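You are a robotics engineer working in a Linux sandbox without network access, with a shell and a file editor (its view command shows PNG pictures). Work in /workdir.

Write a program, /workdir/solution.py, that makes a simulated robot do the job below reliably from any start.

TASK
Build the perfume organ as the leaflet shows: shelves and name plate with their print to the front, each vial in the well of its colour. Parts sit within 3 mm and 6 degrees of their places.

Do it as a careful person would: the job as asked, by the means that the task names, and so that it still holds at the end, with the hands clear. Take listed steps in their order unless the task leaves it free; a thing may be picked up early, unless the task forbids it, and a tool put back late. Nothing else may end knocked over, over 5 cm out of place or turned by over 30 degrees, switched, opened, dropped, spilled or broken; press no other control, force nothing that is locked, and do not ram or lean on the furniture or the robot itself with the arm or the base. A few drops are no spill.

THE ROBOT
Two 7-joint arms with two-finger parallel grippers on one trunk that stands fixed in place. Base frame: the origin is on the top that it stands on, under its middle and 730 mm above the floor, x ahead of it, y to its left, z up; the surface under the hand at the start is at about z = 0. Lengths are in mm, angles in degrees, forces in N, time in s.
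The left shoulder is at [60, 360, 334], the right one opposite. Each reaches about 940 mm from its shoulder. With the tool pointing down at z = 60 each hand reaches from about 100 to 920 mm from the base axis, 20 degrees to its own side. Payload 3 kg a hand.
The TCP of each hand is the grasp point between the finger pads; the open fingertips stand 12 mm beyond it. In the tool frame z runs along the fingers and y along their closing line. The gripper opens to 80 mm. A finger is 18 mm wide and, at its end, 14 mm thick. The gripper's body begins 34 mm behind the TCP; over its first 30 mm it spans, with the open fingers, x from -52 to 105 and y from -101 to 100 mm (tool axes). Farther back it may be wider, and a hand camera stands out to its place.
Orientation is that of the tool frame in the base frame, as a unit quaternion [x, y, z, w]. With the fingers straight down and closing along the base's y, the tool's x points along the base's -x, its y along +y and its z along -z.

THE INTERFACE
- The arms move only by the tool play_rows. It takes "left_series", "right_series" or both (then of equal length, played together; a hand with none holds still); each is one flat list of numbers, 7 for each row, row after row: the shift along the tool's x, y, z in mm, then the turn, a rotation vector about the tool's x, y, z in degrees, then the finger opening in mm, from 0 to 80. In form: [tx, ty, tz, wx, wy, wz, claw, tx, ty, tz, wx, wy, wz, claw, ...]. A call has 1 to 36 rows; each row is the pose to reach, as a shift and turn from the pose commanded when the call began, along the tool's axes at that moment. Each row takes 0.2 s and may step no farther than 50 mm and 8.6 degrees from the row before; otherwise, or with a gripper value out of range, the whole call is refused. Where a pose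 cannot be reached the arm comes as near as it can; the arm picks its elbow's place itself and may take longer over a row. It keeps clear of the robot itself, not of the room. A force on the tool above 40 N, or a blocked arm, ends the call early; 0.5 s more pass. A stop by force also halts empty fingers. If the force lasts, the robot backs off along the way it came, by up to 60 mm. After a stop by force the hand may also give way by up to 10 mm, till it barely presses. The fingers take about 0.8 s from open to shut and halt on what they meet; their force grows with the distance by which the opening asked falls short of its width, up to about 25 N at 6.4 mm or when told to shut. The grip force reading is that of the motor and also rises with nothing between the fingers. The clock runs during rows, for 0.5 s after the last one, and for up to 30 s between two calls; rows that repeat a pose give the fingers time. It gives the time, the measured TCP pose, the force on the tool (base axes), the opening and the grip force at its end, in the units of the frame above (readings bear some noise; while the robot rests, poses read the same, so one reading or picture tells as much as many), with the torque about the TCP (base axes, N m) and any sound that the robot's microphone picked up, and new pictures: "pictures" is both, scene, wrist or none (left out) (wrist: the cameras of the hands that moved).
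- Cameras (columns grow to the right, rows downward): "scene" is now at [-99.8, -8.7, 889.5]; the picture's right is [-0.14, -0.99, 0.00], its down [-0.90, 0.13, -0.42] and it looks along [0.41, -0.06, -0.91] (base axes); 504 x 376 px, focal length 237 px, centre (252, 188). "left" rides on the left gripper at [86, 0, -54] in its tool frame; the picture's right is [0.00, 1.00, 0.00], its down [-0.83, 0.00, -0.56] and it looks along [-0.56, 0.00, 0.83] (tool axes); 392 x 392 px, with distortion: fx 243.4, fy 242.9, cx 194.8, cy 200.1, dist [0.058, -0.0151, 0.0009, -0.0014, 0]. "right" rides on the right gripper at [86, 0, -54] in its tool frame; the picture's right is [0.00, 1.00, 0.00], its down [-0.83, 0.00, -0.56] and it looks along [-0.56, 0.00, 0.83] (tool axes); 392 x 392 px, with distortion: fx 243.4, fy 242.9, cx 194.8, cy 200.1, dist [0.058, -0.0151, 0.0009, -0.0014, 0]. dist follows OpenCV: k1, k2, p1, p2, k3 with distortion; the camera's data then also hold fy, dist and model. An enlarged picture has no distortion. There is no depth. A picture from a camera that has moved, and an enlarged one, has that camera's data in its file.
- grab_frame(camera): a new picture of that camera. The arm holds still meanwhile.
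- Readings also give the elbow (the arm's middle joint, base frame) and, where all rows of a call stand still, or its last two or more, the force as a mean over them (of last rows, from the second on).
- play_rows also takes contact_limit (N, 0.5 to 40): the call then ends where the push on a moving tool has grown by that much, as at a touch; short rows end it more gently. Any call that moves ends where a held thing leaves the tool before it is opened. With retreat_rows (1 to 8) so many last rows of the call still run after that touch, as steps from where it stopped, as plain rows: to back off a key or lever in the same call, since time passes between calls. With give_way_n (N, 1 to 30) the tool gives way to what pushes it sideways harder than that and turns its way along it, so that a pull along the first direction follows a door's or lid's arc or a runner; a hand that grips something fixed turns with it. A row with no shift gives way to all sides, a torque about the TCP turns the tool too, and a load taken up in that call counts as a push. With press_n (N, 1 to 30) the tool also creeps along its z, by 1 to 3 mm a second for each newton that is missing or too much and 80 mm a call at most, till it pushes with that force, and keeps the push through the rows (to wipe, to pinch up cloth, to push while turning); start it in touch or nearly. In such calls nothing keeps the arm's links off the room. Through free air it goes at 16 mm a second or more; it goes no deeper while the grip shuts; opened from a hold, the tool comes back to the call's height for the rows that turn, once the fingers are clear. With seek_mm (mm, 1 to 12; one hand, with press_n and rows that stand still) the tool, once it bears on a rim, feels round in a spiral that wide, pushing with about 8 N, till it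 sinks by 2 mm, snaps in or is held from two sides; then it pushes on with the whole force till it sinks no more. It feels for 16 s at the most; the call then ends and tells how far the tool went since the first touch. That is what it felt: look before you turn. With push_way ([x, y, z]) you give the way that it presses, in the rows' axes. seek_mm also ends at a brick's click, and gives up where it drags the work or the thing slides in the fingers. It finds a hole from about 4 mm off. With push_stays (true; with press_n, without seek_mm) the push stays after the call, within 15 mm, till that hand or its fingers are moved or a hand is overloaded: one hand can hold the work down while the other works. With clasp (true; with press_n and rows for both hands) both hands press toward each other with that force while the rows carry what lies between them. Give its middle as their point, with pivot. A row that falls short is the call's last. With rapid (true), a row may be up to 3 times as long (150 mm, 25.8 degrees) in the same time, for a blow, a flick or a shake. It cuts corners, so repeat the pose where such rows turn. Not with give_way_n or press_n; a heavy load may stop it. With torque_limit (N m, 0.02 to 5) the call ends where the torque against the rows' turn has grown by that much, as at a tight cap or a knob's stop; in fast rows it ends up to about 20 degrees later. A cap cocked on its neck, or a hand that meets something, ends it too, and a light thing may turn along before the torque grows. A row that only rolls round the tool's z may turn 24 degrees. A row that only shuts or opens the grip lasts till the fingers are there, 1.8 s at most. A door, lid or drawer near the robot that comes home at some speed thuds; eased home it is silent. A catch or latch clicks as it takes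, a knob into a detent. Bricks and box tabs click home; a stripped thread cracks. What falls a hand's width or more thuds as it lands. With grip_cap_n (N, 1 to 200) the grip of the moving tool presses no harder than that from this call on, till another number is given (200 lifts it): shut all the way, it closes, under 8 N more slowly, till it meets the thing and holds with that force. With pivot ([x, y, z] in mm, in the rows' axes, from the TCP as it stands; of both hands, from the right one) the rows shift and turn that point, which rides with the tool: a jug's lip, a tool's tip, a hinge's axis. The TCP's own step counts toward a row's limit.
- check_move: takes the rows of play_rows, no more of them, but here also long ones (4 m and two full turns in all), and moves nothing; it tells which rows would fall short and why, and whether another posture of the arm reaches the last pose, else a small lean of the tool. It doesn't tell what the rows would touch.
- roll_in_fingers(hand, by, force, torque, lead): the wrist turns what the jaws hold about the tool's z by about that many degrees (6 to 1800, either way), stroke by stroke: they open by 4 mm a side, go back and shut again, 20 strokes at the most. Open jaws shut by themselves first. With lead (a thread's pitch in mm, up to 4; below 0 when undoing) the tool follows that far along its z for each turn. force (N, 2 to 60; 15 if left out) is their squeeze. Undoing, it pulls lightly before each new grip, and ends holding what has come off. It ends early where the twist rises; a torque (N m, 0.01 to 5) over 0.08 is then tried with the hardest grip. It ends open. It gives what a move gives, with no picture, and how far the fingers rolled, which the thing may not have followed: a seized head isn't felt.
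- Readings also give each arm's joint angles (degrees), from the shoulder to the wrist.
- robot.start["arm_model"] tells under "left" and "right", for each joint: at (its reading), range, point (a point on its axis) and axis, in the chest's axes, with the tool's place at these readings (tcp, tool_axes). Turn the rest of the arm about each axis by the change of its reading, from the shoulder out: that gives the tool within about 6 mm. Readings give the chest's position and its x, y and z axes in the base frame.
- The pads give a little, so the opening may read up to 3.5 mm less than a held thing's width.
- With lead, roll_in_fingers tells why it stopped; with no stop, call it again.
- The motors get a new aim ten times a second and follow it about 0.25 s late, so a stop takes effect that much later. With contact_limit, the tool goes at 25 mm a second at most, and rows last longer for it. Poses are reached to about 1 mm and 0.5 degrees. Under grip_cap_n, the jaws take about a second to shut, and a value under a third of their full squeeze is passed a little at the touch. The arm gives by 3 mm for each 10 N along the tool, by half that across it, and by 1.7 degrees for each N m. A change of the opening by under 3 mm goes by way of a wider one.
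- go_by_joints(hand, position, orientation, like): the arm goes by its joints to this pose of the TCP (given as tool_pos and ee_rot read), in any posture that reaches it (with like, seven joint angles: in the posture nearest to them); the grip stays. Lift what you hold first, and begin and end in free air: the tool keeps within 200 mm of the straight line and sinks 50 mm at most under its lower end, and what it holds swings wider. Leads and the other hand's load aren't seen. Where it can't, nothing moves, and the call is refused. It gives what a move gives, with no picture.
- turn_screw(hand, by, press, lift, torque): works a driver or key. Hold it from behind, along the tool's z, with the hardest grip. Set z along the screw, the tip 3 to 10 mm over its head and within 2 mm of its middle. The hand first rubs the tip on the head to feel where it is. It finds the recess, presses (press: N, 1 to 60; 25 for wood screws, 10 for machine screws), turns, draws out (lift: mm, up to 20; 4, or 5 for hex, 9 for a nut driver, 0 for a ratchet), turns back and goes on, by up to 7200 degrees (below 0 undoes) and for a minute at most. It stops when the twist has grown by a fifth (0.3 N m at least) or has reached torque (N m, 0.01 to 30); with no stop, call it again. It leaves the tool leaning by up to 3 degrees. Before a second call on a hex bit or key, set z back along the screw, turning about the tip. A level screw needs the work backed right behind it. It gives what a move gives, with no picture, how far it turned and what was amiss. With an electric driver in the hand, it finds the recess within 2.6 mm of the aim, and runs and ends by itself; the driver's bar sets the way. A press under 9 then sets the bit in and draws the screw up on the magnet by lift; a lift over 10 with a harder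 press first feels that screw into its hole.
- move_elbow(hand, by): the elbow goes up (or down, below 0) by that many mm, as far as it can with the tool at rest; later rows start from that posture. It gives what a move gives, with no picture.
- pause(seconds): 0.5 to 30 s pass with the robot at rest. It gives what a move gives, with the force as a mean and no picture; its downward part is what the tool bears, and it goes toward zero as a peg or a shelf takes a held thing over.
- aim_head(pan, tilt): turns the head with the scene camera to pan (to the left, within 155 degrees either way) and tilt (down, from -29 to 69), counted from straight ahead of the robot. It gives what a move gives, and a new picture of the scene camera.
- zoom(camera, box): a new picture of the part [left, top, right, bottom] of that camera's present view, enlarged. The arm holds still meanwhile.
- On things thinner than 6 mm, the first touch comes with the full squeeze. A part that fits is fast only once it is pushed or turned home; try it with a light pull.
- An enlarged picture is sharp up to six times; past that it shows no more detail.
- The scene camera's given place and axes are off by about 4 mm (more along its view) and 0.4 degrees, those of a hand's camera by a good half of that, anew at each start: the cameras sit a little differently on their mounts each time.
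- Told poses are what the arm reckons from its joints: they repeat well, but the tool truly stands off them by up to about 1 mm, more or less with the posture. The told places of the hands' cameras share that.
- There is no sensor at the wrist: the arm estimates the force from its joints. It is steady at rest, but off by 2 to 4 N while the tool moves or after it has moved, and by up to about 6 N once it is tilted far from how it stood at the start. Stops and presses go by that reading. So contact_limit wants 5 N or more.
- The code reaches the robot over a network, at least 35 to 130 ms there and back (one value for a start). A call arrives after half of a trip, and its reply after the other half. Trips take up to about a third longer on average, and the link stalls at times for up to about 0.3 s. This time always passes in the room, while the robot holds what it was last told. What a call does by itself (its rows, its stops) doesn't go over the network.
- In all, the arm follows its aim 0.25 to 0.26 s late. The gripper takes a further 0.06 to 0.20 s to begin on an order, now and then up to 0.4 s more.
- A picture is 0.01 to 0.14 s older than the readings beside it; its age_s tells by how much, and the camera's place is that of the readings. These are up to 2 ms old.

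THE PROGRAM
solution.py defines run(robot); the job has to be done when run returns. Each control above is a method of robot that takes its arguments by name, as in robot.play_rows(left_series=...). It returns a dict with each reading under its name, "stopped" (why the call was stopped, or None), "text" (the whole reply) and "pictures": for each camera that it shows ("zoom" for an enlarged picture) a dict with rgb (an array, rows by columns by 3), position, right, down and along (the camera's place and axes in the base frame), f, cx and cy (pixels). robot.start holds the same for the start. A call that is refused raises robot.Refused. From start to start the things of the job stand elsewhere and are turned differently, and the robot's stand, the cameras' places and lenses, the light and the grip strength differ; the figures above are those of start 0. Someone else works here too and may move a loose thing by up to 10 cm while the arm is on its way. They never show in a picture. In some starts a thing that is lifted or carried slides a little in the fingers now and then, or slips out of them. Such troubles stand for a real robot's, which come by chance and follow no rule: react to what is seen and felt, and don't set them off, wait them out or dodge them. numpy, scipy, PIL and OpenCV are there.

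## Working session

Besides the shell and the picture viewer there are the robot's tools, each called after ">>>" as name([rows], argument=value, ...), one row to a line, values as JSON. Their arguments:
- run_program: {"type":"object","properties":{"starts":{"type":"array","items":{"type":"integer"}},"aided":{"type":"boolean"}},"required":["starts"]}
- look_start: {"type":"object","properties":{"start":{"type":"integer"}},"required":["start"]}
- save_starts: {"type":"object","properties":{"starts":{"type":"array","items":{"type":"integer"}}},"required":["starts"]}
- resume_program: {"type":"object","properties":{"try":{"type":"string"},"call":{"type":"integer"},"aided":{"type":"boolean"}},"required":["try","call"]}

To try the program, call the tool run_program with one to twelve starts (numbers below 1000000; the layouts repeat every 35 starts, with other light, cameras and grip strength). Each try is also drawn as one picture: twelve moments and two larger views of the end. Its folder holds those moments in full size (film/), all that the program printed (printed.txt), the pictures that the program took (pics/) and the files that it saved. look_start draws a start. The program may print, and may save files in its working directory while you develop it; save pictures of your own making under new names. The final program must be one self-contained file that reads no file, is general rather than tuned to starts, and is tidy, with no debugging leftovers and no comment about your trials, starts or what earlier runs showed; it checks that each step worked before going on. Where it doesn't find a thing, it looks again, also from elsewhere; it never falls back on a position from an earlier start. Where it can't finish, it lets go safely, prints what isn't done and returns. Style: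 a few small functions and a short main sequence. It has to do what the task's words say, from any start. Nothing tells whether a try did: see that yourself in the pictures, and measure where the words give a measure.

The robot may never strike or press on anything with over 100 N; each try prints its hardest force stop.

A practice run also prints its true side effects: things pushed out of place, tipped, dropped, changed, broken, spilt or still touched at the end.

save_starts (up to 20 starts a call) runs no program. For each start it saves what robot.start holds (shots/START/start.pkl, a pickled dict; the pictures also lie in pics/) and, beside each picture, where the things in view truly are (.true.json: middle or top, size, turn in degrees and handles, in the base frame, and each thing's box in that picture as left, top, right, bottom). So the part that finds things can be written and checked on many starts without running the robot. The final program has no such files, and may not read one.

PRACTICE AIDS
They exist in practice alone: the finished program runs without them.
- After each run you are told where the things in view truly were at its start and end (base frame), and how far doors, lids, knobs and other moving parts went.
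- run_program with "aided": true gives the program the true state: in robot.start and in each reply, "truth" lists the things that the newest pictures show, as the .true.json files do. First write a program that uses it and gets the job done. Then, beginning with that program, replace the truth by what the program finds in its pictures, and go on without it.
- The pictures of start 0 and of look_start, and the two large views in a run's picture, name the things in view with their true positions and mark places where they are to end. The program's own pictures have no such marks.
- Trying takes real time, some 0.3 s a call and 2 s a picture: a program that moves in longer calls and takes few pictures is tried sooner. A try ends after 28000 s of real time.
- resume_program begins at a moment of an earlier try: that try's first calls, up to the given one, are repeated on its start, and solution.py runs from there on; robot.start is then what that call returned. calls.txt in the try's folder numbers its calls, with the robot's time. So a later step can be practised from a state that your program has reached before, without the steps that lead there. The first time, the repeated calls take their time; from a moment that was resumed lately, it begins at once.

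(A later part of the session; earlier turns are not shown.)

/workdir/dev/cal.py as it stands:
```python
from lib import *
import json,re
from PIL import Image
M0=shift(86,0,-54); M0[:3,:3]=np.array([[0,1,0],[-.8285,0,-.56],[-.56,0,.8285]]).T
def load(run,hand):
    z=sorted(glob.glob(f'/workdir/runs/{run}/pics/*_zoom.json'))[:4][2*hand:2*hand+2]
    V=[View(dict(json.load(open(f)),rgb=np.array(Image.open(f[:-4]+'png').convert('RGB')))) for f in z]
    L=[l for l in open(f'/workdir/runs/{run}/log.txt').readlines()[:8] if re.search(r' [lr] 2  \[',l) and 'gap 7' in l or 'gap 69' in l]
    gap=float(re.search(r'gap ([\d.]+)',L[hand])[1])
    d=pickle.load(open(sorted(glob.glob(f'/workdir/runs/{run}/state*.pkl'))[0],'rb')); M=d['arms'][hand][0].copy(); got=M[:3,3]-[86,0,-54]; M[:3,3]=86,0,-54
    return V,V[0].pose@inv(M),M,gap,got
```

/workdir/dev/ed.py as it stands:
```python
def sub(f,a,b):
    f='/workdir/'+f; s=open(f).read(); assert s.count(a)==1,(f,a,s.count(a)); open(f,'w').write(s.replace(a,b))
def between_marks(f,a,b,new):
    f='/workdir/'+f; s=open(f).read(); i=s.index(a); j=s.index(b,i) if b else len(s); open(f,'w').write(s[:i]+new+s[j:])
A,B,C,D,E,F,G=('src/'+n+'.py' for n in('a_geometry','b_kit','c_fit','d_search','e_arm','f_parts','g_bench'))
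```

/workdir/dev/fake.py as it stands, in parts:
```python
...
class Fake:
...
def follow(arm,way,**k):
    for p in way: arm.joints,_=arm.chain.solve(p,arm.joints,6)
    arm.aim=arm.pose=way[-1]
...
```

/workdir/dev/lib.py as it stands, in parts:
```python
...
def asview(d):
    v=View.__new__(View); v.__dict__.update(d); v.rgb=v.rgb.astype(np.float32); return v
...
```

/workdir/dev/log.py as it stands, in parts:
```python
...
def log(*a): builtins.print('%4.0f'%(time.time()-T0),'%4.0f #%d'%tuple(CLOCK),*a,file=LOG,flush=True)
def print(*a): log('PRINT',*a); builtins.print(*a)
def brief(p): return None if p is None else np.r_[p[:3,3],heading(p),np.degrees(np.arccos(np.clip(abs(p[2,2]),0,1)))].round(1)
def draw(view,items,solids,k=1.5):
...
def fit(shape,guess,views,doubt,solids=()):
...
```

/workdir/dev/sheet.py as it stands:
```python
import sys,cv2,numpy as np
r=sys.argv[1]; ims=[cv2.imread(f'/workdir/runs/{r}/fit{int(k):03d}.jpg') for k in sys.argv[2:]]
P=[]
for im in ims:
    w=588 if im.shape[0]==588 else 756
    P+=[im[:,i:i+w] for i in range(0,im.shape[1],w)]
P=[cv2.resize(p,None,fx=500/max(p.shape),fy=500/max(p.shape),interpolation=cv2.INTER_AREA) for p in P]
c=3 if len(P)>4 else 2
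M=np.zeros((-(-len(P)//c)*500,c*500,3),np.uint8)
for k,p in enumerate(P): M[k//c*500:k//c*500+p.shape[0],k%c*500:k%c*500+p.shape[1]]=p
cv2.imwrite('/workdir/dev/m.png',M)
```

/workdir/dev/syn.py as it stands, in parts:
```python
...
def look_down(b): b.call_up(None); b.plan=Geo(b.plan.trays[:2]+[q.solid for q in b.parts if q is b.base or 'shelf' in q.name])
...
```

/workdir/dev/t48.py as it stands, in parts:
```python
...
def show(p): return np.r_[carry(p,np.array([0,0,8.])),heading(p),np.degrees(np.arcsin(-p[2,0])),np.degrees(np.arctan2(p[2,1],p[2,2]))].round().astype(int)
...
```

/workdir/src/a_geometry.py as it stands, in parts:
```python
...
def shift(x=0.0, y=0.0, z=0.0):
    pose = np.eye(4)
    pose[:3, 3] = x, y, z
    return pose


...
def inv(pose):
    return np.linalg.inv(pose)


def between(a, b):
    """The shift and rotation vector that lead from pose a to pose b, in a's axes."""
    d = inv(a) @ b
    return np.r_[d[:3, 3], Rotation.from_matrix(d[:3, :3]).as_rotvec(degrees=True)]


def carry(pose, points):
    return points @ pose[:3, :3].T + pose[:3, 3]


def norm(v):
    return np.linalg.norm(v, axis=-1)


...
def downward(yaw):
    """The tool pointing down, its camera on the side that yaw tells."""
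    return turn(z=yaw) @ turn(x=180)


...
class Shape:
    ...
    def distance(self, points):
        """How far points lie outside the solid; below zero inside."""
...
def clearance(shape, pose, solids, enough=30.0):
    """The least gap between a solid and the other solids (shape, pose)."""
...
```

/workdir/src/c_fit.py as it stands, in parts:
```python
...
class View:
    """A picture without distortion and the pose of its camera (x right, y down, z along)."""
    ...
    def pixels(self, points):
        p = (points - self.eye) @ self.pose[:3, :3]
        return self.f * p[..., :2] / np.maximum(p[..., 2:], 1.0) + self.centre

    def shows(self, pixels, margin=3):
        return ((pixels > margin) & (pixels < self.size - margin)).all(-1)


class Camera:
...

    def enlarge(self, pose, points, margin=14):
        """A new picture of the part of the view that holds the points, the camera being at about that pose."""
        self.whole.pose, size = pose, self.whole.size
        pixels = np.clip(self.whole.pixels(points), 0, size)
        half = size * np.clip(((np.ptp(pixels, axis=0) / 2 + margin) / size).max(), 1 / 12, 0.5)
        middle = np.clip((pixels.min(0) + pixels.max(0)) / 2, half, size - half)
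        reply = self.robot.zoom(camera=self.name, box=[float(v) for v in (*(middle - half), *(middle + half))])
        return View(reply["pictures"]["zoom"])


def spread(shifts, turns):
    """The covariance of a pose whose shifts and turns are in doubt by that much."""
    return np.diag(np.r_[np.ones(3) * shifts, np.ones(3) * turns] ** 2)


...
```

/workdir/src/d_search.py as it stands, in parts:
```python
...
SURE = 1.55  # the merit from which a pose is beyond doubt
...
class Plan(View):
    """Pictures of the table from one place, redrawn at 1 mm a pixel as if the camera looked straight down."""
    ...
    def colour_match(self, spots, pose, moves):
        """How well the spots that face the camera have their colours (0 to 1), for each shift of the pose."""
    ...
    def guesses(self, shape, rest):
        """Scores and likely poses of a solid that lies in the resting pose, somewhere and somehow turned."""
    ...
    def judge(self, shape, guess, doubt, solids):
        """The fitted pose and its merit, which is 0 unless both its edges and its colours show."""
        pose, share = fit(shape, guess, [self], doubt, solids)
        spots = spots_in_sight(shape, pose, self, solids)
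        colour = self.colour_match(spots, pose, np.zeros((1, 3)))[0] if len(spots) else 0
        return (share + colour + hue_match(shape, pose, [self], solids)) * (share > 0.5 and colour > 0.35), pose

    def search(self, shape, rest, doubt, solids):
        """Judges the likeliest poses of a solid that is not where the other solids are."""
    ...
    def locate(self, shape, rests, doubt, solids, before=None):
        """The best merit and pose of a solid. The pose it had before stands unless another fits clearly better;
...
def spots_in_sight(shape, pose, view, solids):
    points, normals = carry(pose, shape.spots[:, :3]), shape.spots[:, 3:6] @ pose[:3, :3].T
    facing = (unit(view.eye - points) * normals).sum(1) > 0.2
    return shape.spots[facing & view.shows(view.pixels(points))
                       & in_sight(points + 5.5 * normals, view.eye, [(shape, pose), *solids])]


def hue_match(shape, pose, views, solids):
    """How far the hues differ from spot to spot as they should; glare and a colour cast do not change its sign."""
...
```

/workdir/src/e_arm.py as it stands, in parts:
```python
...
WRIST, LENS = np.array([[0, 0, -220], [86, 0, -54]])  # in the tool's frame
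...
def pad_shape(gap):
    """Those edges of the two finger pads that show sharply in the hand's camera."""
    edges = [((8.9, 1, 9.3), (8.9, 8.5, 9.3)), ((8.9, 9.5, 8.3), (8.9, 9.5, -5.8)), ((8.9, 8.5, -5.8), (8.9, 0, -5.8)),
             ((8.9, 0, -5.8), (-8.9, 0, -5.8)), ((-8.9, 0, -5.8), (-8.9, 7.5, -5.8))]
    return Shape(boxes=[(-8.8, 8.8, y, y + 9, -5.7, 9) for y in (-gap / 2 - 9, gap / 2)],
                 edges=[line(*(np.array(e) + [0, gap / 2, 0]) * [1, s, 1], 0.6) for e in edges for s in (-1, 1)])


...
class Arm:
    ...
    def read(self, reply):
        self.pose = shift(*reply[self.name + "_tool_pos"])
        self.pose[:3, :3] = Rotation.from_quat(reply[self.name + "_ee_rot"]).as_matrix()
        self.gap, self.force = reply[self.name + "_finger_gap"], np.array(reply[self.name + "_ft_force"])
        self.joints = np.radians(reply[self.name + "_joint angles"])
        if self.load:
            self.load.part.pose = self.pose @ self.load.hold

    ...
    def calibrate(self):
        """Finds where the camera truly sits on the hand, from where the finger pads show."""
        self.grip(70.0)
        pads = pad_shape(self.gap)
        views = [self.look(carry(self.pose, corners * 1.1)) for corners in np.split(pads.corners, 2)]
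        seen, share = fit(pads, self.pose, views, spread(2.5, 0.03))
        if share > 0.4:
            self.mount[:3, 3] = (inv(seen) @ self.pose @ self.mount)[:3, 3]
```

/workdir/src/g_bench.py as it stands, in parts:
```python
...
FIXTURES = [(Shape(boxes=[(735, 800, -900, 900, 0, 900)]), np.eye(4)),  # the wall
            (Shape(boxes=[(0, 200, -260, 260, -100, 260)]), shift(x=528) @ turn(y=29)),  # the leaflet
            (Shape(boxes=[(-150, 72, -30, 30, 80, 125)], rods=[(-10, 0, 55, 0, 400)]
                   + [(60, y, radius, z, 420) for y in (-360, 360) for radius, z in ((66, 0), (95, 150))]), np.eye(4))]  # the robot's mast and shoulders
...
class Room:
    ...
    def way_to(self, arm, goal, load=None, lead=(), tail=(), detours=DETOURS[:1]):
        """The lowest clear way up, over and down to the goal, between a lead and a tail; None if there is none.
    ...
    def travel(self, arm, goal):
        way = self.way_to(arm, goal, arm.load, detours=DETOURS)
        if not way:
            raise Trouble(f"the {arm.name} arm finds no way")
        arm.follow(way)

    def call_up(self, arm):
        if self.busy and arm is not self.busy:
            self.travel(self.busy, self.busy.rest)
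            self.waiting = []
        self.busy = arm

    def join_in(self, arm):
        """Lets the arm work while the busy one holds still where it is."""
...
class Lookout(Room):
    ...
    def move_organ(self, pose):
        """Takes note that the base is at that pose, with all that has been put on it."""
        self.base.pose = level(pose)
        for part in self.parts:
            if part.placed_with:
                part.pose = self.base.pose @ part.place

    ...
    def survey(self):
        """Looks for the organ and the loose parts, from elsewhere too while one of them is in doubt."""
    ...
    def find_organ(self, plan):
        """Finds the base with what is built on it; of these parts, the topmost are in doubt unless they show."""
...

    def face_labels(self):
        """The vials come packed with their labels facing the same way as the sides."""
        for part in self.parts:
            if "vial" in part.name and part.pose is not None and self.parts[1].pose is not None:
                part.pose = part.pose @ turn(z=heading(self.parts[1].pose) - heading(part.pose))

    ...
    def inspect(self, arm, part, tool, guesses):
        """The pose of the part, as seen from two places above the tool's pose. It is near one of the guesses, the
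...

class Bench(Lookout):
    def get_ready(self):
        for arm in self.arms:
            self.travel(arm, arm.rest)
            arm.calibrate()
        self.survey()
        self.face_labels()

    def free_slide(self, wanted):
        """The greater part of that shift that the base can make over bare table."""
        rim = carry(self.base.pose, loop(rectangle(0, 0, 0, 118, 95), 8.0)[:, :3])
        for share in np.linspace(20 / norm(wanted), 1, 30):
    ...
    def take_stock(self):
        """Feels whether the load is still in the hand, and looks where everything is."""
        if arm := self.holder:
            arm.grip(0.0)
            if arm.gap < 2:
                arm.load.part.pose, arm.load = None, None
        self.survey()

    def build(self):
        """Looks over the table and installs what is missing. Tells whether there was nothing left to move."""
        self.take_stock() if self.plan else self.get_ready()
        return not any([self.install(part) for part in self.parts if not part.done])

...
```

View /workdir/dev/m.png

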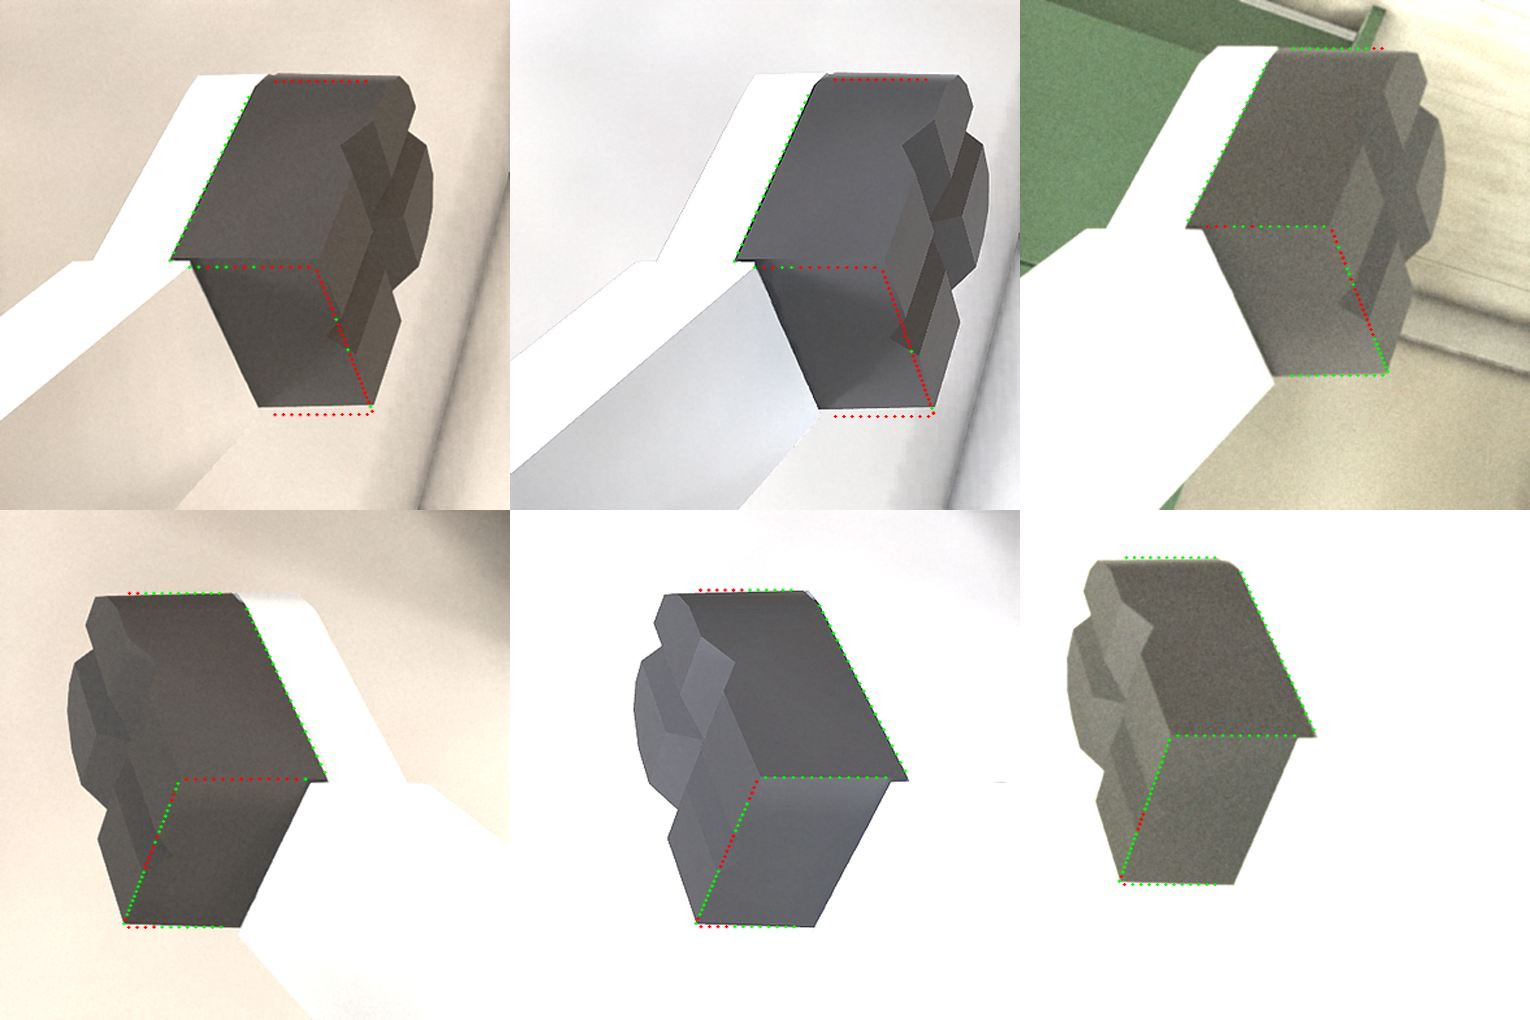

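```bash
cd /workdir/dev; cat > t56.py <<'E'
from cal import *
seen_=set()
runs=[r.split('/')[-1] for r in sorted(glob.glob('/workdir/runs/0[34][06-9]_start*'))]
for run in runs:
    if run[4:] in seen_ or not glob.glob(f'/workdir/runs/{run}/state*.pkl'): continue
    seen_.add(run[4:])
    for h in (int(sys.argv[1]),):
        V,pose,M,gap,got=load(run,h)
        pads=pad_shape(gap)
        F=[fit(pads,pose@shift(*o),V,spread(2.5,(.4,.03,.03))) for o in itertools.product((-4.5,0,4.5),repeat=3)]
        E=np.array([-between(pose,s)[:3] for s,_ in F]); S=np.array([s for _,s in F])-norm(E)/80; k=np.argmax(S); same=norm(E-E[k])<.8
        print(run[4:],h,(E[k]-got).round(1),'%.2f'%S[k],same.sum(),'other %.2f'%S[~same].max(initial=0),'!!' if norm(got-E[k])>.7 else '',flush=True)
E
(python3 t56.py 0 > a.txt & python3 t56.py 1 > b.txt; wait); paste a.txt b.txt
```

```text
start0 0 [-0. -0.  0.] 0.88 20 other 0.56 	start0 1 [-0. -0. -0.] 0.86 16 other 0.43 
start10 0 [-0.  -0.  -0.1] 0.87 19 other 0.51 	start10 1 [-0.  0. -0.] 0.84 11 other 0.56 
start11 0 [ 0. -0.  0.] 0.79 15 other 0.50 	start11 1 [ 0.1 -0.1  0. ] 0.90 18 other 0.67 
start14 0 [-0. -0. -0.] 0.82 23 other 0.45 	start14 1 [0.  0.  0.2] 0.85 14 other 0.67 
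start15 0 [-0.  0. -0.] 0.92 19 other 0.58 	start15 1 [-0.  0. -0.] 0.87 16 other 0.66 
start17 0 [-0.  -0.  -0.2] 0.88 18 other 0.39 	start17 1 [ 0. -0. -0.] 0.85 14 other 0.53 
start18 0 [-0.  0. -0.] 0.78 13 other 0.46 	start18 1 [-0.   0.  -0.1] 0.86 14 other 0.51 
start19 0 [-0.  -0.  -0.4] 0.80 18 other 0.50 	start19 1 [-0.  0. -0.] 0.88 18 other 0.38 
start4 0 [0. 0. 0.] 0.83 19 other 0.49 	start4 1 [-0.   0.  -0.1] 0.89 18 other 0.42 
start5 0 [-0.1  0.1  0.1] 0.75 17 other 0.48 	start5 1 [-0. -0. -0.] 0.90 19 other 0.44 
start6 0 [-0. -0. -0.] 0.79 16 other 0.53 	start6 1 [0. 0. 0.] 0.92 18 other 0.55 
start8 0 [-0.  -0.   0.2] 0.83 17 other 0.51 	start8 1 [ 0. -0. -0.] 0.91 17 other 0.48 
start2 0 [ 0.  0. -0.] 0.89 16 other 0.68 	start2 1 [ 0.  0. -0.] 0.85 17 other 0.48 
start1 0 [-0.  0. -0.] 0.75 19 other 0.47 	start1 1 [-0.  0. -0.] 0.85 14 other 0.46 
start12 0 [-0.  -0.   0.2] 0.77 17 other 0.45 	start12 1 [-0. -0.  0.] 0.89 18 other 0.44 
start13 0 [-0. -0. -0.] 0.91 19 other 0.73 	start13 1 [-0.  0.  0.] 0.84 16 other 0.48 
start16 0 [ 0.   0.  -0.2] 0.77 16 other 0.37 	start16 1 [-0. -0. -0.] 0.88 16 other 0.64 
start3 0 [ 0. -0. -0.] 0.80 22 other 0.50 	start3 1 [ 0. -0. -0.] 0.89 14 other 0.52 
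start9 0 [-0. -0. -0.] 0.88 19 other 0.39 	start9 1 [-0. -0.  0.] 0.85 20 other 0.45 
start36 0 [-4.5  2.4  3.4] 0.79 5 other 0.49 !!	start36 1 [-0.   0.  -0.1] 0.86 11 other 0.48 
start37 0 [-0.  0. -0.] 0.82 14 other 0.60 	start37 1 [-0.   0.  -0.2] 0.87 18 other 0.45 
start38 0 [-0.  0. -0.] 0.83 16 other 0.43 	start38 1 [ 0. -0. -0.] 0.88 16 other 0.75 
start44 0 [-0.  0.  0.] 0.81 23 other 0.36 	start44 1 [-0.  -0.   0.1] 0.86 12 other 0.50 
start47 0 [-0.   0.  -0.1] 0.84 16 other 0.56 	start47 1 [-0.  0. -0.] 0.92 16 other 0.63 
start48 0 [-0.1  0.1  0. ] 0.84 18 other 0.48 	start48 1 [-0.  0. -0.] 0.81 17 other 0.46 
start54 0 [-0.  0. -0.] 0.92 19 other 0.65 	start54 1 [-0.  -0.   6.6] 0.77 9 other 0.45 !!
```

```bash
cd /workdir; grep -hE "fit [0-9]+ name plate" runs/0{36,40}_start*/log.txt | awk '$NF+0<20 && $0~/at/' | grep -E " (6|7|8|13|5)\.[0-9] +-?[0-9.]+ +[0-9.]+ *\]" | cut -c12-130 | head -40; python3 dev/sheet.py 040_start18 232 236
```

```text
682   fit 215 name plate 0.90 d [-0.28  2.36 -0.19  3.35  0.46 -0.07] at [312.6 -15.8   7.1 -91.7   3.4]
682   fit 216 name plate 0.82 d [ -0.22   3.86 -10.01  -2.27   0.1   -0.08] at [316.3 -15.9   7.4 -91.7   9.8]
696   fit 217 name plate 0.91 d [-0.47  2.55  0.2   3.78  0.53 -0.06] at [312.8 -15.6   7.6 -91.7   3.8]
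696   fit 218 name plate 0.85 d [-0.36  4.33 -9.71 -1.54  0.07 -0.05] at [316.7 -15.8   7.8 -91.7  10.5]
780   fit 223 name plate 0.92 d [-0.    0.01 -0.29  3.62  0.17 -0.05] at [318.4  -1.4   7.7 -83.1   3.5]
780   fit 224 name plate 0.95 d [ -0.    -5.14  -8.49 -13.61   0.04  -0.07] at [315.3  -1.7   7.6 -83.1   1.7]
794   fit 225 name plate 0.89 d [-0.24  0.25 -0.31  3.71  0.22 -0.01] at [318.6  -1.1   7.5 -83.    3.7]
794   fit 226 name plate 0.97 d [ -0.23  -4.74  -8.54 -13.2    0.13  -0.05] at [315.7  -1.5   7.5 -83.1   1.2]
764   fit 223 name plate 0.92 d [-0.7   0.38  0.03  3.18 -0.04 -0.3 ] at [330.3  -1.3   8.2 -86.2   3.2]
764   fit 224 name plate 0.92 d [-0.69 -1.3  -8.9  -8.1  -0.08 -0.3 ] at [330.7  -1.3   8.2 -86.2   3.9]
722   fit 220 name plate 0.82 d [-0.6   0.89  0.48  3.59  0.42  0.4 ] at [374.9 -80.    7.2  21.4   3.6]
722   fit 221 name plate 0.78 d [-0.58 -0.51 -8.69 -7.4   0.53  0.28] at [374.7 -79.4   7.2  21.3   4.6]
738   fit 222 name plate 0.86 d [-1.12  0.32  0.63  3.15  0.18  0.41] at [374.6 -80.7   7.3  21.4   3.2]
738   fit 223 name plate 0.81 d [-1.19 -0.83 -8.49 -7.4   0.49  0.26] at [374.2 -80.    7.2  21.3   4.6]
738   fit 220 name plate 0.97 d [-0.72  2.56 -0.39  4.02  0.05  0.09] at [368.5 -39.5   6.8  80.8   4. ]
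738   fit 221 name plate 0.89 d [-0.72  4.22 -9.96 -1.45 -0.01  0.1 ] at [364.7 -38.8   7.4  80.8  10.5]
754   fit 222 name plate 0.96 d [-0.79  2.81 -0.28  4.24  0.19  0.11] at [368.3 -39.5   6.9  80.8   4.2]
754   fit 223 name plate 0.91 d [-0.8   1.42 -9.56 -6.44  0.18  0.09] at [367.5 -39.4   7.1  80.8   5.6]
999   fit 242 name plate 0.98 d [-0.11 -0.14 -0.47  3.69  0.08  0.07] at [371.8 -64.5   6.5  87.1   3.6]
1015   fit 244 name plate 0.96 d [-0.21  0.04 -0.5   3.67 -0.26  0.07] at [371.7 -64.6   6.3  87.1   3.7]
1015   fit 245 name plate 0.90 d [-0.21  1.62 -9.55 -2.01 -0.45  0.16] at [367.9 -64.4   6.8  87.1  10. ]
701   fit 216 name plate 0.92 d [-0.63  0.27  0.28  4.87  0.25 -0.04] at [332.3  -5.4   6.8 -92.5   4.9]
709   fit 217 name plate 0.96 d [0.03 0.49 1.07 3.13 0.22 0.05] at [309.8  -8.8   7.2 -89.8   3.1]
709   fit 218 name plate 0.90 d [ 0.    2.36 -8.18 -2.52  0.25 -0.04] at [313.5  -8.8   7.6 -89.8   9.4]
741   fit 223 name plate 0.92 d [-0.18  0.56  2.05  3.41  0.59  0.04] at [309.9  -8.6   8.2 -89.8   3.5]
741   fit 224 name plate 0.88 d [-0.19  2.66 -7.27 -2.24  0.65 -0.05] at [313.6  -8.6   8.5 -89.8   9.8]
774   fit 221 name plate 0.97 d [-0.49  0.68  0.31  3.5   0.18  0.12] at [377.4  -5.2   7.3  95.7   3.4]
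774   fit 222 name plate 0.88 d [-0.51  2.5  -8.97 -1.99  0.08  0.11] at [373.6  -5.6   7.8  95.7   9.9]
790   fit 223 name plate 0.91 d [-0.53  0.75  0.24  3.34  0.09  0.17] at [377.3  -5.2   7.1  95.7   3.3]
790   fit 224 name plate 0.87 d [-0.52  2.23 -9.02 -2.7   0.    0.17] at [373.8  -5.6   7.5  95.7   9.3]
785   fit 223 name plate 0.94 d [ 1.69  0.22 -0.28  3.13 -0.18  0.08] at [301.5   2.1   6.8 -82.    3. ]
785   fit 224 name plate 0.94 d [ 1.57 -1.44 -9.3  -8.08 -0.13  0.09] at [302.    2.3   6.7 -82.    3.7]
801   fit 225 name plate 0.93 d [ 1.51  0.1  -0.25  3.02 -0.32  0.07] at [301.4   2.3   6.6 -82.    3. ]
801   fit 226 name plate 0.92 d [ 1.49 -1.51 -9.16 -8.11 -0.29  0.09] at [301.9   2.4   6.6 -82.    3.9]
977   fit 258 name plate 0.95 d [ 0.02 -0.07  0.02  3.68  0.25 -0.08] at [ 302.2   45.2    7.6 -166.     3.6]
774   fit 232 name plate 0.93 d [-0.39  2.62  0.15  3.91  0.1  -0.3 ] at [315.1 -67.9   7.1   1.7   3.9]
790   fit 234 name plate 0.97 d [-0.21  2.39 -0.11  3.82 -0.13 -0.36] at [315.3 -68.1   6.8   1.7   3.8]
790   fit 235 name plate 0.94 d [-0.21  0.93 -9.48 -7.05 -0.11 -0.35] at [315.3 -67.4   6.8   1.7   5. ]
784   fit 232 name plate 0.98 d [ 0.05  2.79 -0.28  3.93 -0.26 -0.14] at [395.4   1.7   6.2  83.8   3.9]
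784   fit 233 name plate 0.90 d [ 0.06  4.55 -9.97 -1.36 -0.31 -0.11] at [391.5   2.1   6.7  83.8  10.6]
```

View /workdir/dev/m.png

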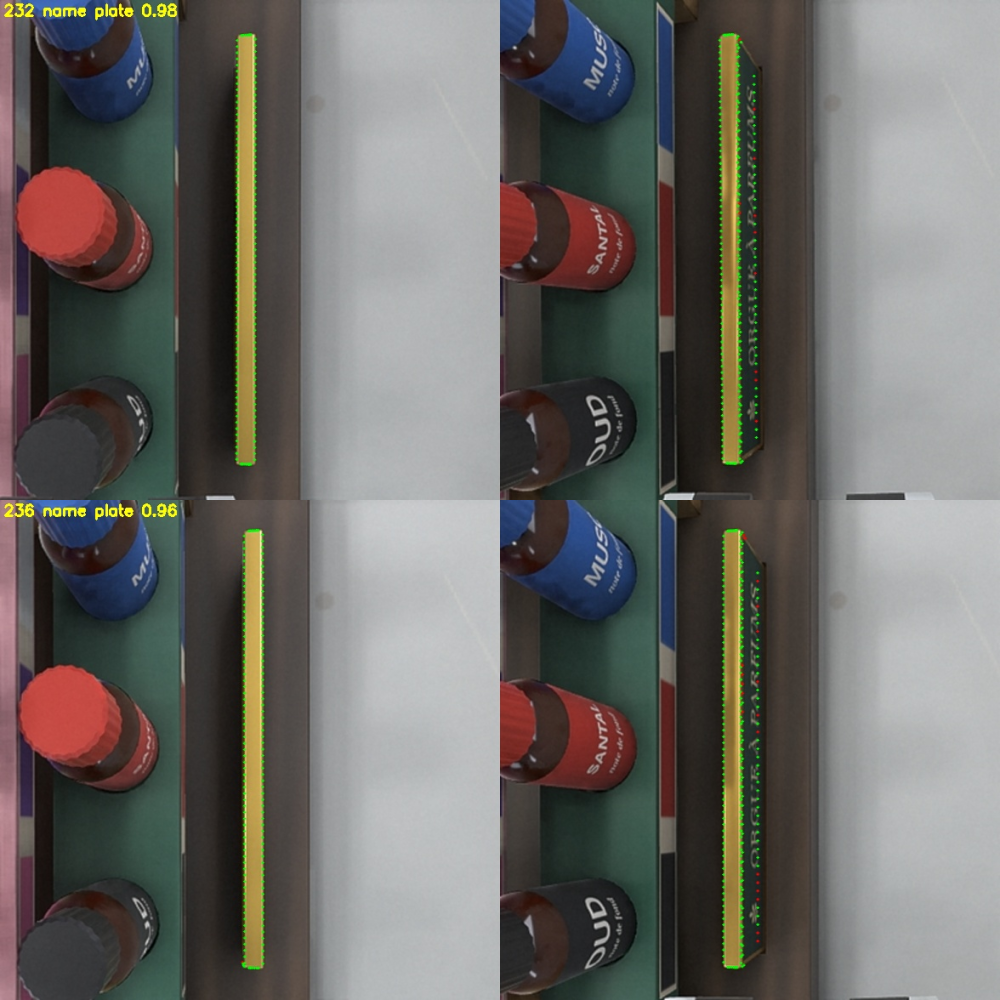

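```bash
cd /workdir/dev; cp -r ../src src_v5; cat > e50.py <<'E'
from ed import *
sub(E,'''        seen, share = fit(pads, self.pose, views, spread(2.5, 0.03))
        if share > 0.4:
            self.mount[:3, 3] = (inv(seen) @ self.pose @ self.mount)[:3, 3]
''','''        fits = [fit(pads, self.pose @ shift(*off), views, spread(2.5, (0.4, 0.03, 0.03)))
                for off in itertools.product((-4.5, 0, 4.5), repeat=3)]
        seen, share = max(fits, key=lambda found: found[1] - norm((found[0] - self.pose)[:3, 3]) / 80)
        if share > 0.5:
            self.mount[:3, 3] -= between(self.pose, seen)[:3]

    def raise_elbow(self):
        self.read(self.robot.move_elbow(hand=self.name, by=300))
        self.aim = self.pose
''')
sub(D,'''        """The fitted pose and its merit, which is 0 unless both its edges and its colours show."""
        pose, share = fit(shape, guess, [self], doubt, solids)
        spots = spots_in_sight(shape, pose, self, solids)
        colour = self.colour_match(spots, pose, np.zeros((1, 3)))[0] if len(spots) else 0
        return (share + colour + hue_match(shape, pose, [self], solids)) * (share > 0.5 and colour > 0.35), pose
''','''        """A merit and the fitted pose. The merit is 0 unless edges and colours show, and no like solid shows there."""
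        pose, share = fit(shape, guess, [self], doubt, solids)
        spots = spots_in_sight(shape, pose, self, solids)
        colour = self.colour_match(spots, pose, np.zeros((1, 3)))[0] if len(spots) else 0
        likes = [pose] + [place for other, place in solids if np.array_equal(other.corners, shape.corners)]
        middles = self.pixels(np.array([carry(place, shape.middle) for place in likes]))
        shown = share > 0.5 and colour > 0.35 and (norm(middles[1:] - middles[0]) > 15).all()
        return shown * (share + colour + hue_match(shape, pose, [self], solids)), pose
''')
sub(C,'''    def enlarge(self, pose, points, margin=14):
        """A new picture of the part of the view that holds the points, the camera being at about that pose."""
        self.whole.pose, size = pose, self.whole.size
''','''    def enlarge(self, pose, points, margin=14):
        """A new picture of the part of the view that holds the points, the camera being at that pose."""
        self.whole.pose, size = pose, self.whole.size
''')
sub(C,'''        return View(reply["pictures"]["zoom"])
''','''        return View(dict(reply["pictures"]["zoom"], position=pose[:3, 3]))
''')
sub(G,'''            self.travel(self.busy, self.busy.rest)
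            self.waiting = []
''','''            self.travel(self.busy, self.busy.rest)
            self.waiting = []
            if not self.busy.load:
                self.busy.raise_elbow()
''')
sub(G,'''    def face_labels(self):''','''    def align_head(self):
        """Corrects the head camera's told place by where a hand's camera sees the base."""
        if self.find_organ(self.look_down()):
            told = self.base.pose
            self.move_organ(self.inspect(self.arms[1], self.base, shift(*told[:3, 3] + [0, -40, 110]) @ downward(-90), [told]))
            self.head.whole.pose[:2, 3] += (self.base.pose - told)[:2, 3]

    def face_labels(self):''')
sub(G,'''            arm.calibrate()
        self.survey()
        self.face_labels()
''','''            arm.calibrate()
        self.align_head()
        self.survey()
        self.face_labels()
        self.ready = True
''')
sub(G,'''class Bench(Lookout):
''','''class Bench(Lookout):
    ready = False

''')
sub(G,"self.take_stock() if self.plan else self.get_ready()","self.take_stock() if self.ready else self.get_ready()")
E
python3 e50.py; cat > resurvey.py <<'E'
from syn import *
def resurvey(run,k=1,loud=False):
    b=Bench(Fake(start)); d=pickle.load(open(f'/workdir/runs/{run}/plan{k}.pkl','rb'))
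    for p in b.parts: p.pose,p.done,pw=d['before'][p.name]; p.placed_with=pw
    plan=Plan([asview(v) for v in d['views']]); n=[0]
    def plans():
        yield plan
        n[0]=1
    b.plans=plans
    M={}
    _l=plan.locate
    def loc(shape,*a):
        r=_l(shape,*a); M[next((p.name for p in b.parts if p.shape is shape),'base')]=r[0]; return r
    plan.locate=loc
    t=time.time(); b.survey()
    print(run,k,'%.0fs'%(time.time()-t),'needs hands' if n[0] else '',{a:round(v,2) for a,v in M.items() if v<1.75})
    for p in b.parts:
        o=d['after'][p.name][0]
        if loud or (o is None)!=(p.pose is None) or o is not None and norm(between(o,p.pose)[:3])>2: print('   ',p.name,None if p.pose is None else brief(p.pose),'was',None if o is None else brief(o))
    return b
if __name__=='__main__':
    for a in sys.argv[1:]: resurvey(*(a.split(':')[0],int((a+':1').split(':')[1])))
E
(python3 resurvey.py 040_start37 040_start44 040_start44:2 040_start8 040_start11 > a.txt 2>&1 & python3 resurvey.py 040_start18 040_start54 040_start36 040_start38 040_start48 040_start47 > b.txt 2>&1; wait); cat a.txt b.txt
```

```text
040_start37 1 54s needs hands {'left side': np.float64(1.68), 'right side': np.float64(1.36)}
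    right side [ 245.96 -292.64   13.69  -96.38  -78.72   62.6 ] was [ 366.08 -357.37   11.56  -84.42   -0.6    -0.29]
040_start44 1 44s  {'base': np.float64(1.73)}
040_start44 2 54s  {'right side': np.float64(1.73)}
    right side [ 345.85 -394.72    4.09  -95.1    -0.3    -0.52] was [ 349.78 -348.38    4.12  -95.07   -0.3    -0.44]
040_start8 1 49s  {'base': np.float64(1.74), 'left side': np.float64(1.69), 'right side': np.float64(1.62)}
040_start11 1 47s  {'base': np.float64(1.71), 'left side': np.float64(1.73), 'right side': np.float64(1.7)}
040_start18 1 41s  {'right side': np.float64(1.74)}
040_start54 1 44s  {'right side': np.float64(1.72)}
040_start36 1 53s  {'base': np.float64(1.75), 'right side': np.float64(1.74)}
040_start38 1 50s  {'base': np.float64(1.73), 'left side': np.float64(1.73), 'right side': np.float64(1.72)}
040_start48 1 51s  {'base': np.float64(1.72), 'right side': np.float64(1.71)}
040_start47 1 31s  {}
```

```bash
cd /workdir/dev; cat > t57.py <<'E'
from syn import *
d=pickle.load(open('/workdir/runs/040_start37/plan1.pkl','rb')); plan=Plan([asview(v) for v in d['views']])
S=KIT['left side']; L=d['after']['left side'][0]; sol=[(S.shape,L)]+FIXTURES
doubt=spread((3,3,1.5),(1.5,1.5,2))
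T=L@shift(46)
for g in (T,T@shift(1.5),T@shift(-1.5),T@shift(0,3)):
    m,p=plan.judge(S.shape,g,doubt,sol); print('%.2f'%m,brief(p),fit(S.shape,g,[plan],doubt,sol)[1])
G=sorted(plan.guesses(S.shape,S.rests[0]),key=lambda g:-g[0])
for k,(s,g) in enumerate(G):
    if norm(between(g,T))<8: print('rank',k,s,brief(g)); break
for m,p in plan.search(S.shape,S.rests[0],doubt,sol): print('  %.2f'%m,brief(p))
im=draw(plan,[(S.shape,L),(S.shape,T)],k=3)
x,y=(plan.pixels(T[:3,3])*3).astype(int); cv2.imwrite('m.png',np.hstack([im[y-400:y+300,x-330:x+270],cv2.resize(np.clip(plan.rgb,0,255).astype(np.uint8),None,fx=3,fy=3,interpolation=cv2.INTER_CUBIC)[y-400:y+300,x-330:x+270]])[...,::-1])
E
python3 t57.py
```

```text
1.74 [ 375.87 -406.23    2.95  -84.22   -0.44   -0.05] 0.9490740740740741
1.74 [ 375.98 -406.32    2.79  -84.22   -0.42   -0.06] 0.9490740740740741
1.74 [ 375.7  -406.12    3.15  -84.23   -0.48   -0.03] 0.9495412844036697
1.74 [ 376.11 -406.41    2.63  -84.22   -0.4    -0.07] 0.9490740740740741
rank 91 1.1890641111417841 [ 374.66 -406.64    4.    -84.      0.      0.  ]
  0.00 [ 258.63 -377.82    3.98   41.17    0.61   -0.84]
  0.00 [ 236.04 -270.99    4.16 -171.63   -0.08   -1.57]
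  0.00 [ 225.22 -287.48    3.99   16.53   -0.05    0.17]
  0.00 [ 228.77 -313.92    4.02   16.95    0.6    -1.53]
  0.00 [ 223.14 -283.28    3.39  173.18   -0.04    0.27]
  0.00 [ 228.94 -242.35    3.39    4.05   -0.61    0.47]
  0.00 [ 235.38 -264.51    3.53    4.18   -0.42    1.08]
  0.00 [ 217.53 -236.21    3.45   19.33    0.79    0.01]
```

View /workdir/dev/m.png

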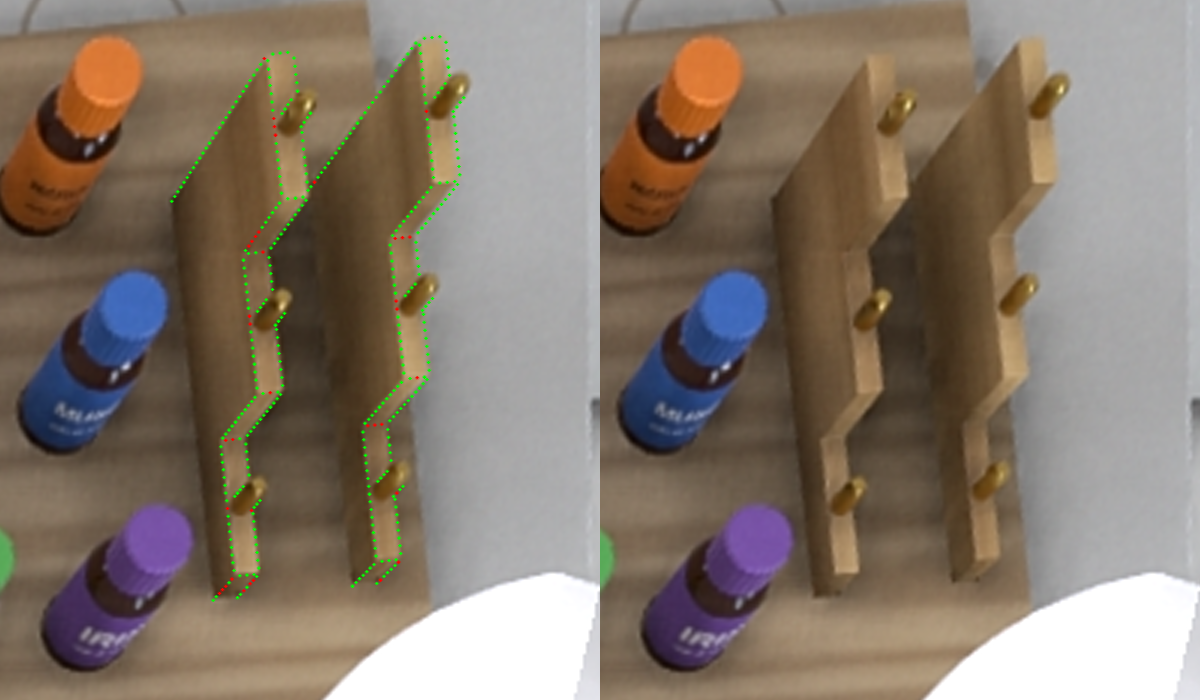

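```bash
cd /workdir/dev; cat > t58.py <<'E'
from syn import *
runs=[r.split('/')[-1] for r in sorted(glob.glob('/workdir/runs/0[34][06-9]_start*')) if glob.glob(r+'/plan1.pkl')]
runs=list({r[4:]:r for r in runs}.values())[int(sys.argv[1])::2]
for run in runs:
    d=pickle.load(open(f'/workdir/runs/{run}/plan1.pkl','rb')); plan=Plan([asview(v) for v in d['views']]); out=[]
    A={k:v[0] for k,v in d['after'].items()}
    if run=='040_start37': A['right side']=A['left side']@shift(46)
    for names in (['left side','right side'],['name plate'],['cream shelf'],['base']):
        S=KIT[names[0]]; G=sorted(plan.guesses(S.shape,S.rests[0]),key=lambda g:-g[0])[:1500]
        for n in names:
            tried=[]; r=None; sol=[(KIT[m].shape,A[m]) for m in names if m!=n]+FIXTURES+([] if n=='base' else [(KIT['base'].shape,A['base'])])
            for s,g in G:
                inside=carry(g,S.shape.blocks.mean(2))
                if all(norm(between(g,o))>10 for o in tried) and all(o.distance(carry(inv(p),inside)).min()>1 for o,p in sol):
                    tried.append(g)
                    if norm(between(g,A[n])[[0,1,5]])<9: r=len(tried); break
                    if len(tried)>60: break
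            out.append(r)
    print(run,out,flush=True)
E
(timeout 560 python3 t58.py 0 > a.txt 2>&1 & timeout 560 python3 t58.py 1 > b.txt 2>&1; wait); paste a.txt b.txt
```

```text
037_start0 [1, 1, 1, 1, 1]	036_start10 [2, 2, 1, 1, 1]
040_start11 [1, 1, 1, 1, 1]	036_start14 [1, 1, 1, 1, 1]
036_start15 [1, 1, 1, 1, 1]	036_start17 [5, 1, 1, 1, 1]
040_start18 [1, 1, 1, 1, 1]	036_start19 [1, 1, 1, 1, 1]
036_start4 [1, 1, 1, 1, 1]	036_start5 [1, 1, 1, 1, 1]
036_start6 [1, 1, 1, 1, 1]	040_start8 [1, 1, 1, 1, 1]
038_start2 [1, 1, 1, 1, 1]	038_start1 [1, 1, 1, 1, 1]
039_start12 [1, 1, 1, 1, 1]	038_start13 [1, 1, 1, 1, 1]
038_start16 [1, 1, 1, 1, 1]	039_start3 [1, 1, 1, 2, 1]
038_start9 [1, 1, 1, 1, 1]	040_start36 [1, 1, 1, 1, 1]
040_start37 [3, 15, 1, 1, 1]	040_start38 [1, 1, 1, 1, 1]
040_start44 [1, 1, 1, 1, 1]	040_start47 [1, 1, 1, 2, 1]
040_start48 [1, 1, 1, 1, 1]	040_start54 [1, 2, 1, 1, 1]
```

```bash
cd /workdir/dev; cat > e51.py <<'E'
from ed import *
between_marks(D,"    def search(self","    def locate(self",'''    def search(self, shape, rest, doubt, solids):
        """Judges the likeliest poses of a solid that is not where the other solids are; more of them while in doubt."""
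        tried, count = [], 30
        for _, guess in sorted(self.guesses(shape, rest), key=lambda g: -g[0])[:1500]:
            inside = carry(guess, shape.blocks.mean(2))
            if len(tried) < count and all(norm(between(guess, other)) > 10 for other in tried) \\
                    and all(other.distance(carry(inv(pose), inside)).min() > 1 for other, pose in solids):
                tried.append(guess)
                merit, pose = self.judge(shape, guess, doubt, solids)
                if clearance(shape, pose, solids) > -6:
                    count = 6 if merit > SURE else count
                    yield merit, pose

''')
E
python3 e51.py; sed -n '/def search/,/^def spots/p' ../src/d_search.py; (python3 resurvey.py 040_start37 040_start44:2 039_start12:4 > a.txt 2>&1 & python3 resurvey.py 040_start18 039_start3:2 039_start3:6 > b.txt 2>&1; wait); cat a.txt b.txt | sed 's/np.float64//g'
```

```text
    def search(self, shape, rest, doubt, solids):
        """Judges the likeliest poses of a solid that is not where the other solids are; more of them while in doubt."""
        tried, count = [], 30
        for _, guess in sorted(self.guesses(shape, rest), key=lambda g: -g[0])[:1500]:
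            inside = carry(guess, shape.blocks.mean(2))
            if len(tried) < count and all(norm(between(guess, other)) > 10 for other in tried) \
                    and all(other.distance(carry(inv(pose), inside)).min() > 1 for other, pose in solids):
                tried.append(guess)
                merit, pose = self.judge(shape, guess, doubt, solids)
                if clearance(shape, pose, solids) > -6:
                    count = 6 if merit > SURE else count
                    yield merit, pose

    def locate(self, shape, rests, doubt, solids, before=None):
        """The best merit and pose of a solid. The pose it had before stands unless another fits clearly better;
        the resting poses after the first count only where that one leaves doubt."""
        found = [(0 if before is None else 1.12 * self.judge(shape, before, spread(3, 1), solids)[0], before),
                 *self.search(shape, rests[0], doubt, solids)]
        for rest in rests[1:] if max(merit for merit, _ in found) < SURE else ():
            found += self.search(shape, rest, doubt + spread((0, 0, 6), 0), solids)
        return max(found, key=lambda judged: judged[0])


def spots_in_sight(shape, pose, view, solids):
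040_start37 1 39s  {'left side': (1.68), 'right side': (1.74)}
    right side [ 375.63 -406.07    3.37  -84.22   -0.41   -0.09] was [ 366.08 -357.37   11.56  -84.42   -0.6    -0.29]
040_start44 2 38s  {'right side': (1.73)}
    right side [ 345.85 -394.72    4.09  -95.1    -0.3    -0.52] was [ 349.78 -348.38    4.12  -95.07   -0.3    -0.44]
039_start12 4 60s  {'teal shelf': (1.73)}
040_start18 1 40s  {'right side': (1.74)}
039_start3 2 36s  {}
039_start3 6 29s  {}
```

```bash
cd /workdir/dev; sed -i 's/count = 6 if merit > SURE/count = 8 if merit > SURE/' ../src/d_search.py; echo "Arm.raise_elbow=lambda s:None" >> fake.py; cat >> log.py <<'E'
_re=Arm.raise_elbow
def raise_elbow(self):
    j=np.degrees(self.joints).round(); p=self.pose; _re(self); log('    elbow',self.name[0],j,np.degrees(self.joints).round(),between(p,self.pose))
Arm.raise_elbow=raise_elbow
_ah=Lookout.align_head
def align_head(self):
    p=self.head.whole.pose.copy(); _ah(self); log('  head off',(self.head.whole.pose-p)[:3,3],*[a.mount[:3,3]-LENS for a in self.arms])
Lookout.align_head=align_head
E
cat > t59.py <<'E'
from syn import *
for x,y in itertools.product((190,260,340,430),(-50,35)):
    b=Bench(Fake(start))
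    for a in b.arms: b.travel(a,a.rest)
    b.base.pose=shift(x,y); arm=b.arms[1]; tool=shift(*b.base.pose[:3,3]+[0,-40,110])@downward(-90); r=[]
    for post in [shift(z=85)@tool@shift(x_,y_) for x_,y_ in((0,-35),(0,35),(0,0),(35,0))]:
        w=b.way_to(arm,post); r.append(w and len(w))
        if w: arm.follow(w); v=arm.camera.whole; v.pose=arm.pose@arm.mount; r.append(int(v.shows(v.pixels(b.base.corners)).sum()))
    print(x,y,r)
E
python3 t59.py; cd ..; python3 dev/build.py log.py
```

```text
190 -50 [30, 8, None, None, None]
190 35 [31, 8, 15, 8, 2, 8, 2, 8]
260 -50 [28, 8, 3, 8, 2, 8, 2, 8]
260 35 [29, 8, 3, 8, 2, 8, 2, 8]
340 -50 [26, 8, 3, 8, 2, 8, 2, 8]
340 35 [28, 8, 3, 8, 2, 8, 2, 8]
430 -50 [25, 8, 3, 8, 2, 8, 2, 8]
430 35 [30, 8, 3, 8, 2, 8, 2, 8]
1494 lines
```

```bash
cd /workdir/dev; sed -i 's/told\[:3, 3\] + \[0, -40, 110\]/told[:3, 3] + [40, -30, 110]/' ../src/g_bench.py; sed -i 's/\[0,-40,110\]/[40,-30,110]/' t59.py; python3 t59.py; cd ..; python3 dev/build.py log.py
```

```text
190 -50 [29, 6, 3, 8, 2, 8, None]
190 35 [30, 6, 3, 8, 2, 8, 2, 8]
260 -50 [27, 6, 3, 8, 2, 8, 2, 8]
260 35 [29, 6, 3, 8, 2, 8, 2, 8]
340 -50 [26, 6, 3, 8, 2, 8, 2, 8]
340 35 [29, 6, 3, 8, 2, 8, 2, 8]
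430 -50 [27, 6, 3, 8, 2, 8, 2, 8]
430 35 [31, 6, 3, 8, 2, 8, 2, 8]
1494 lines
```

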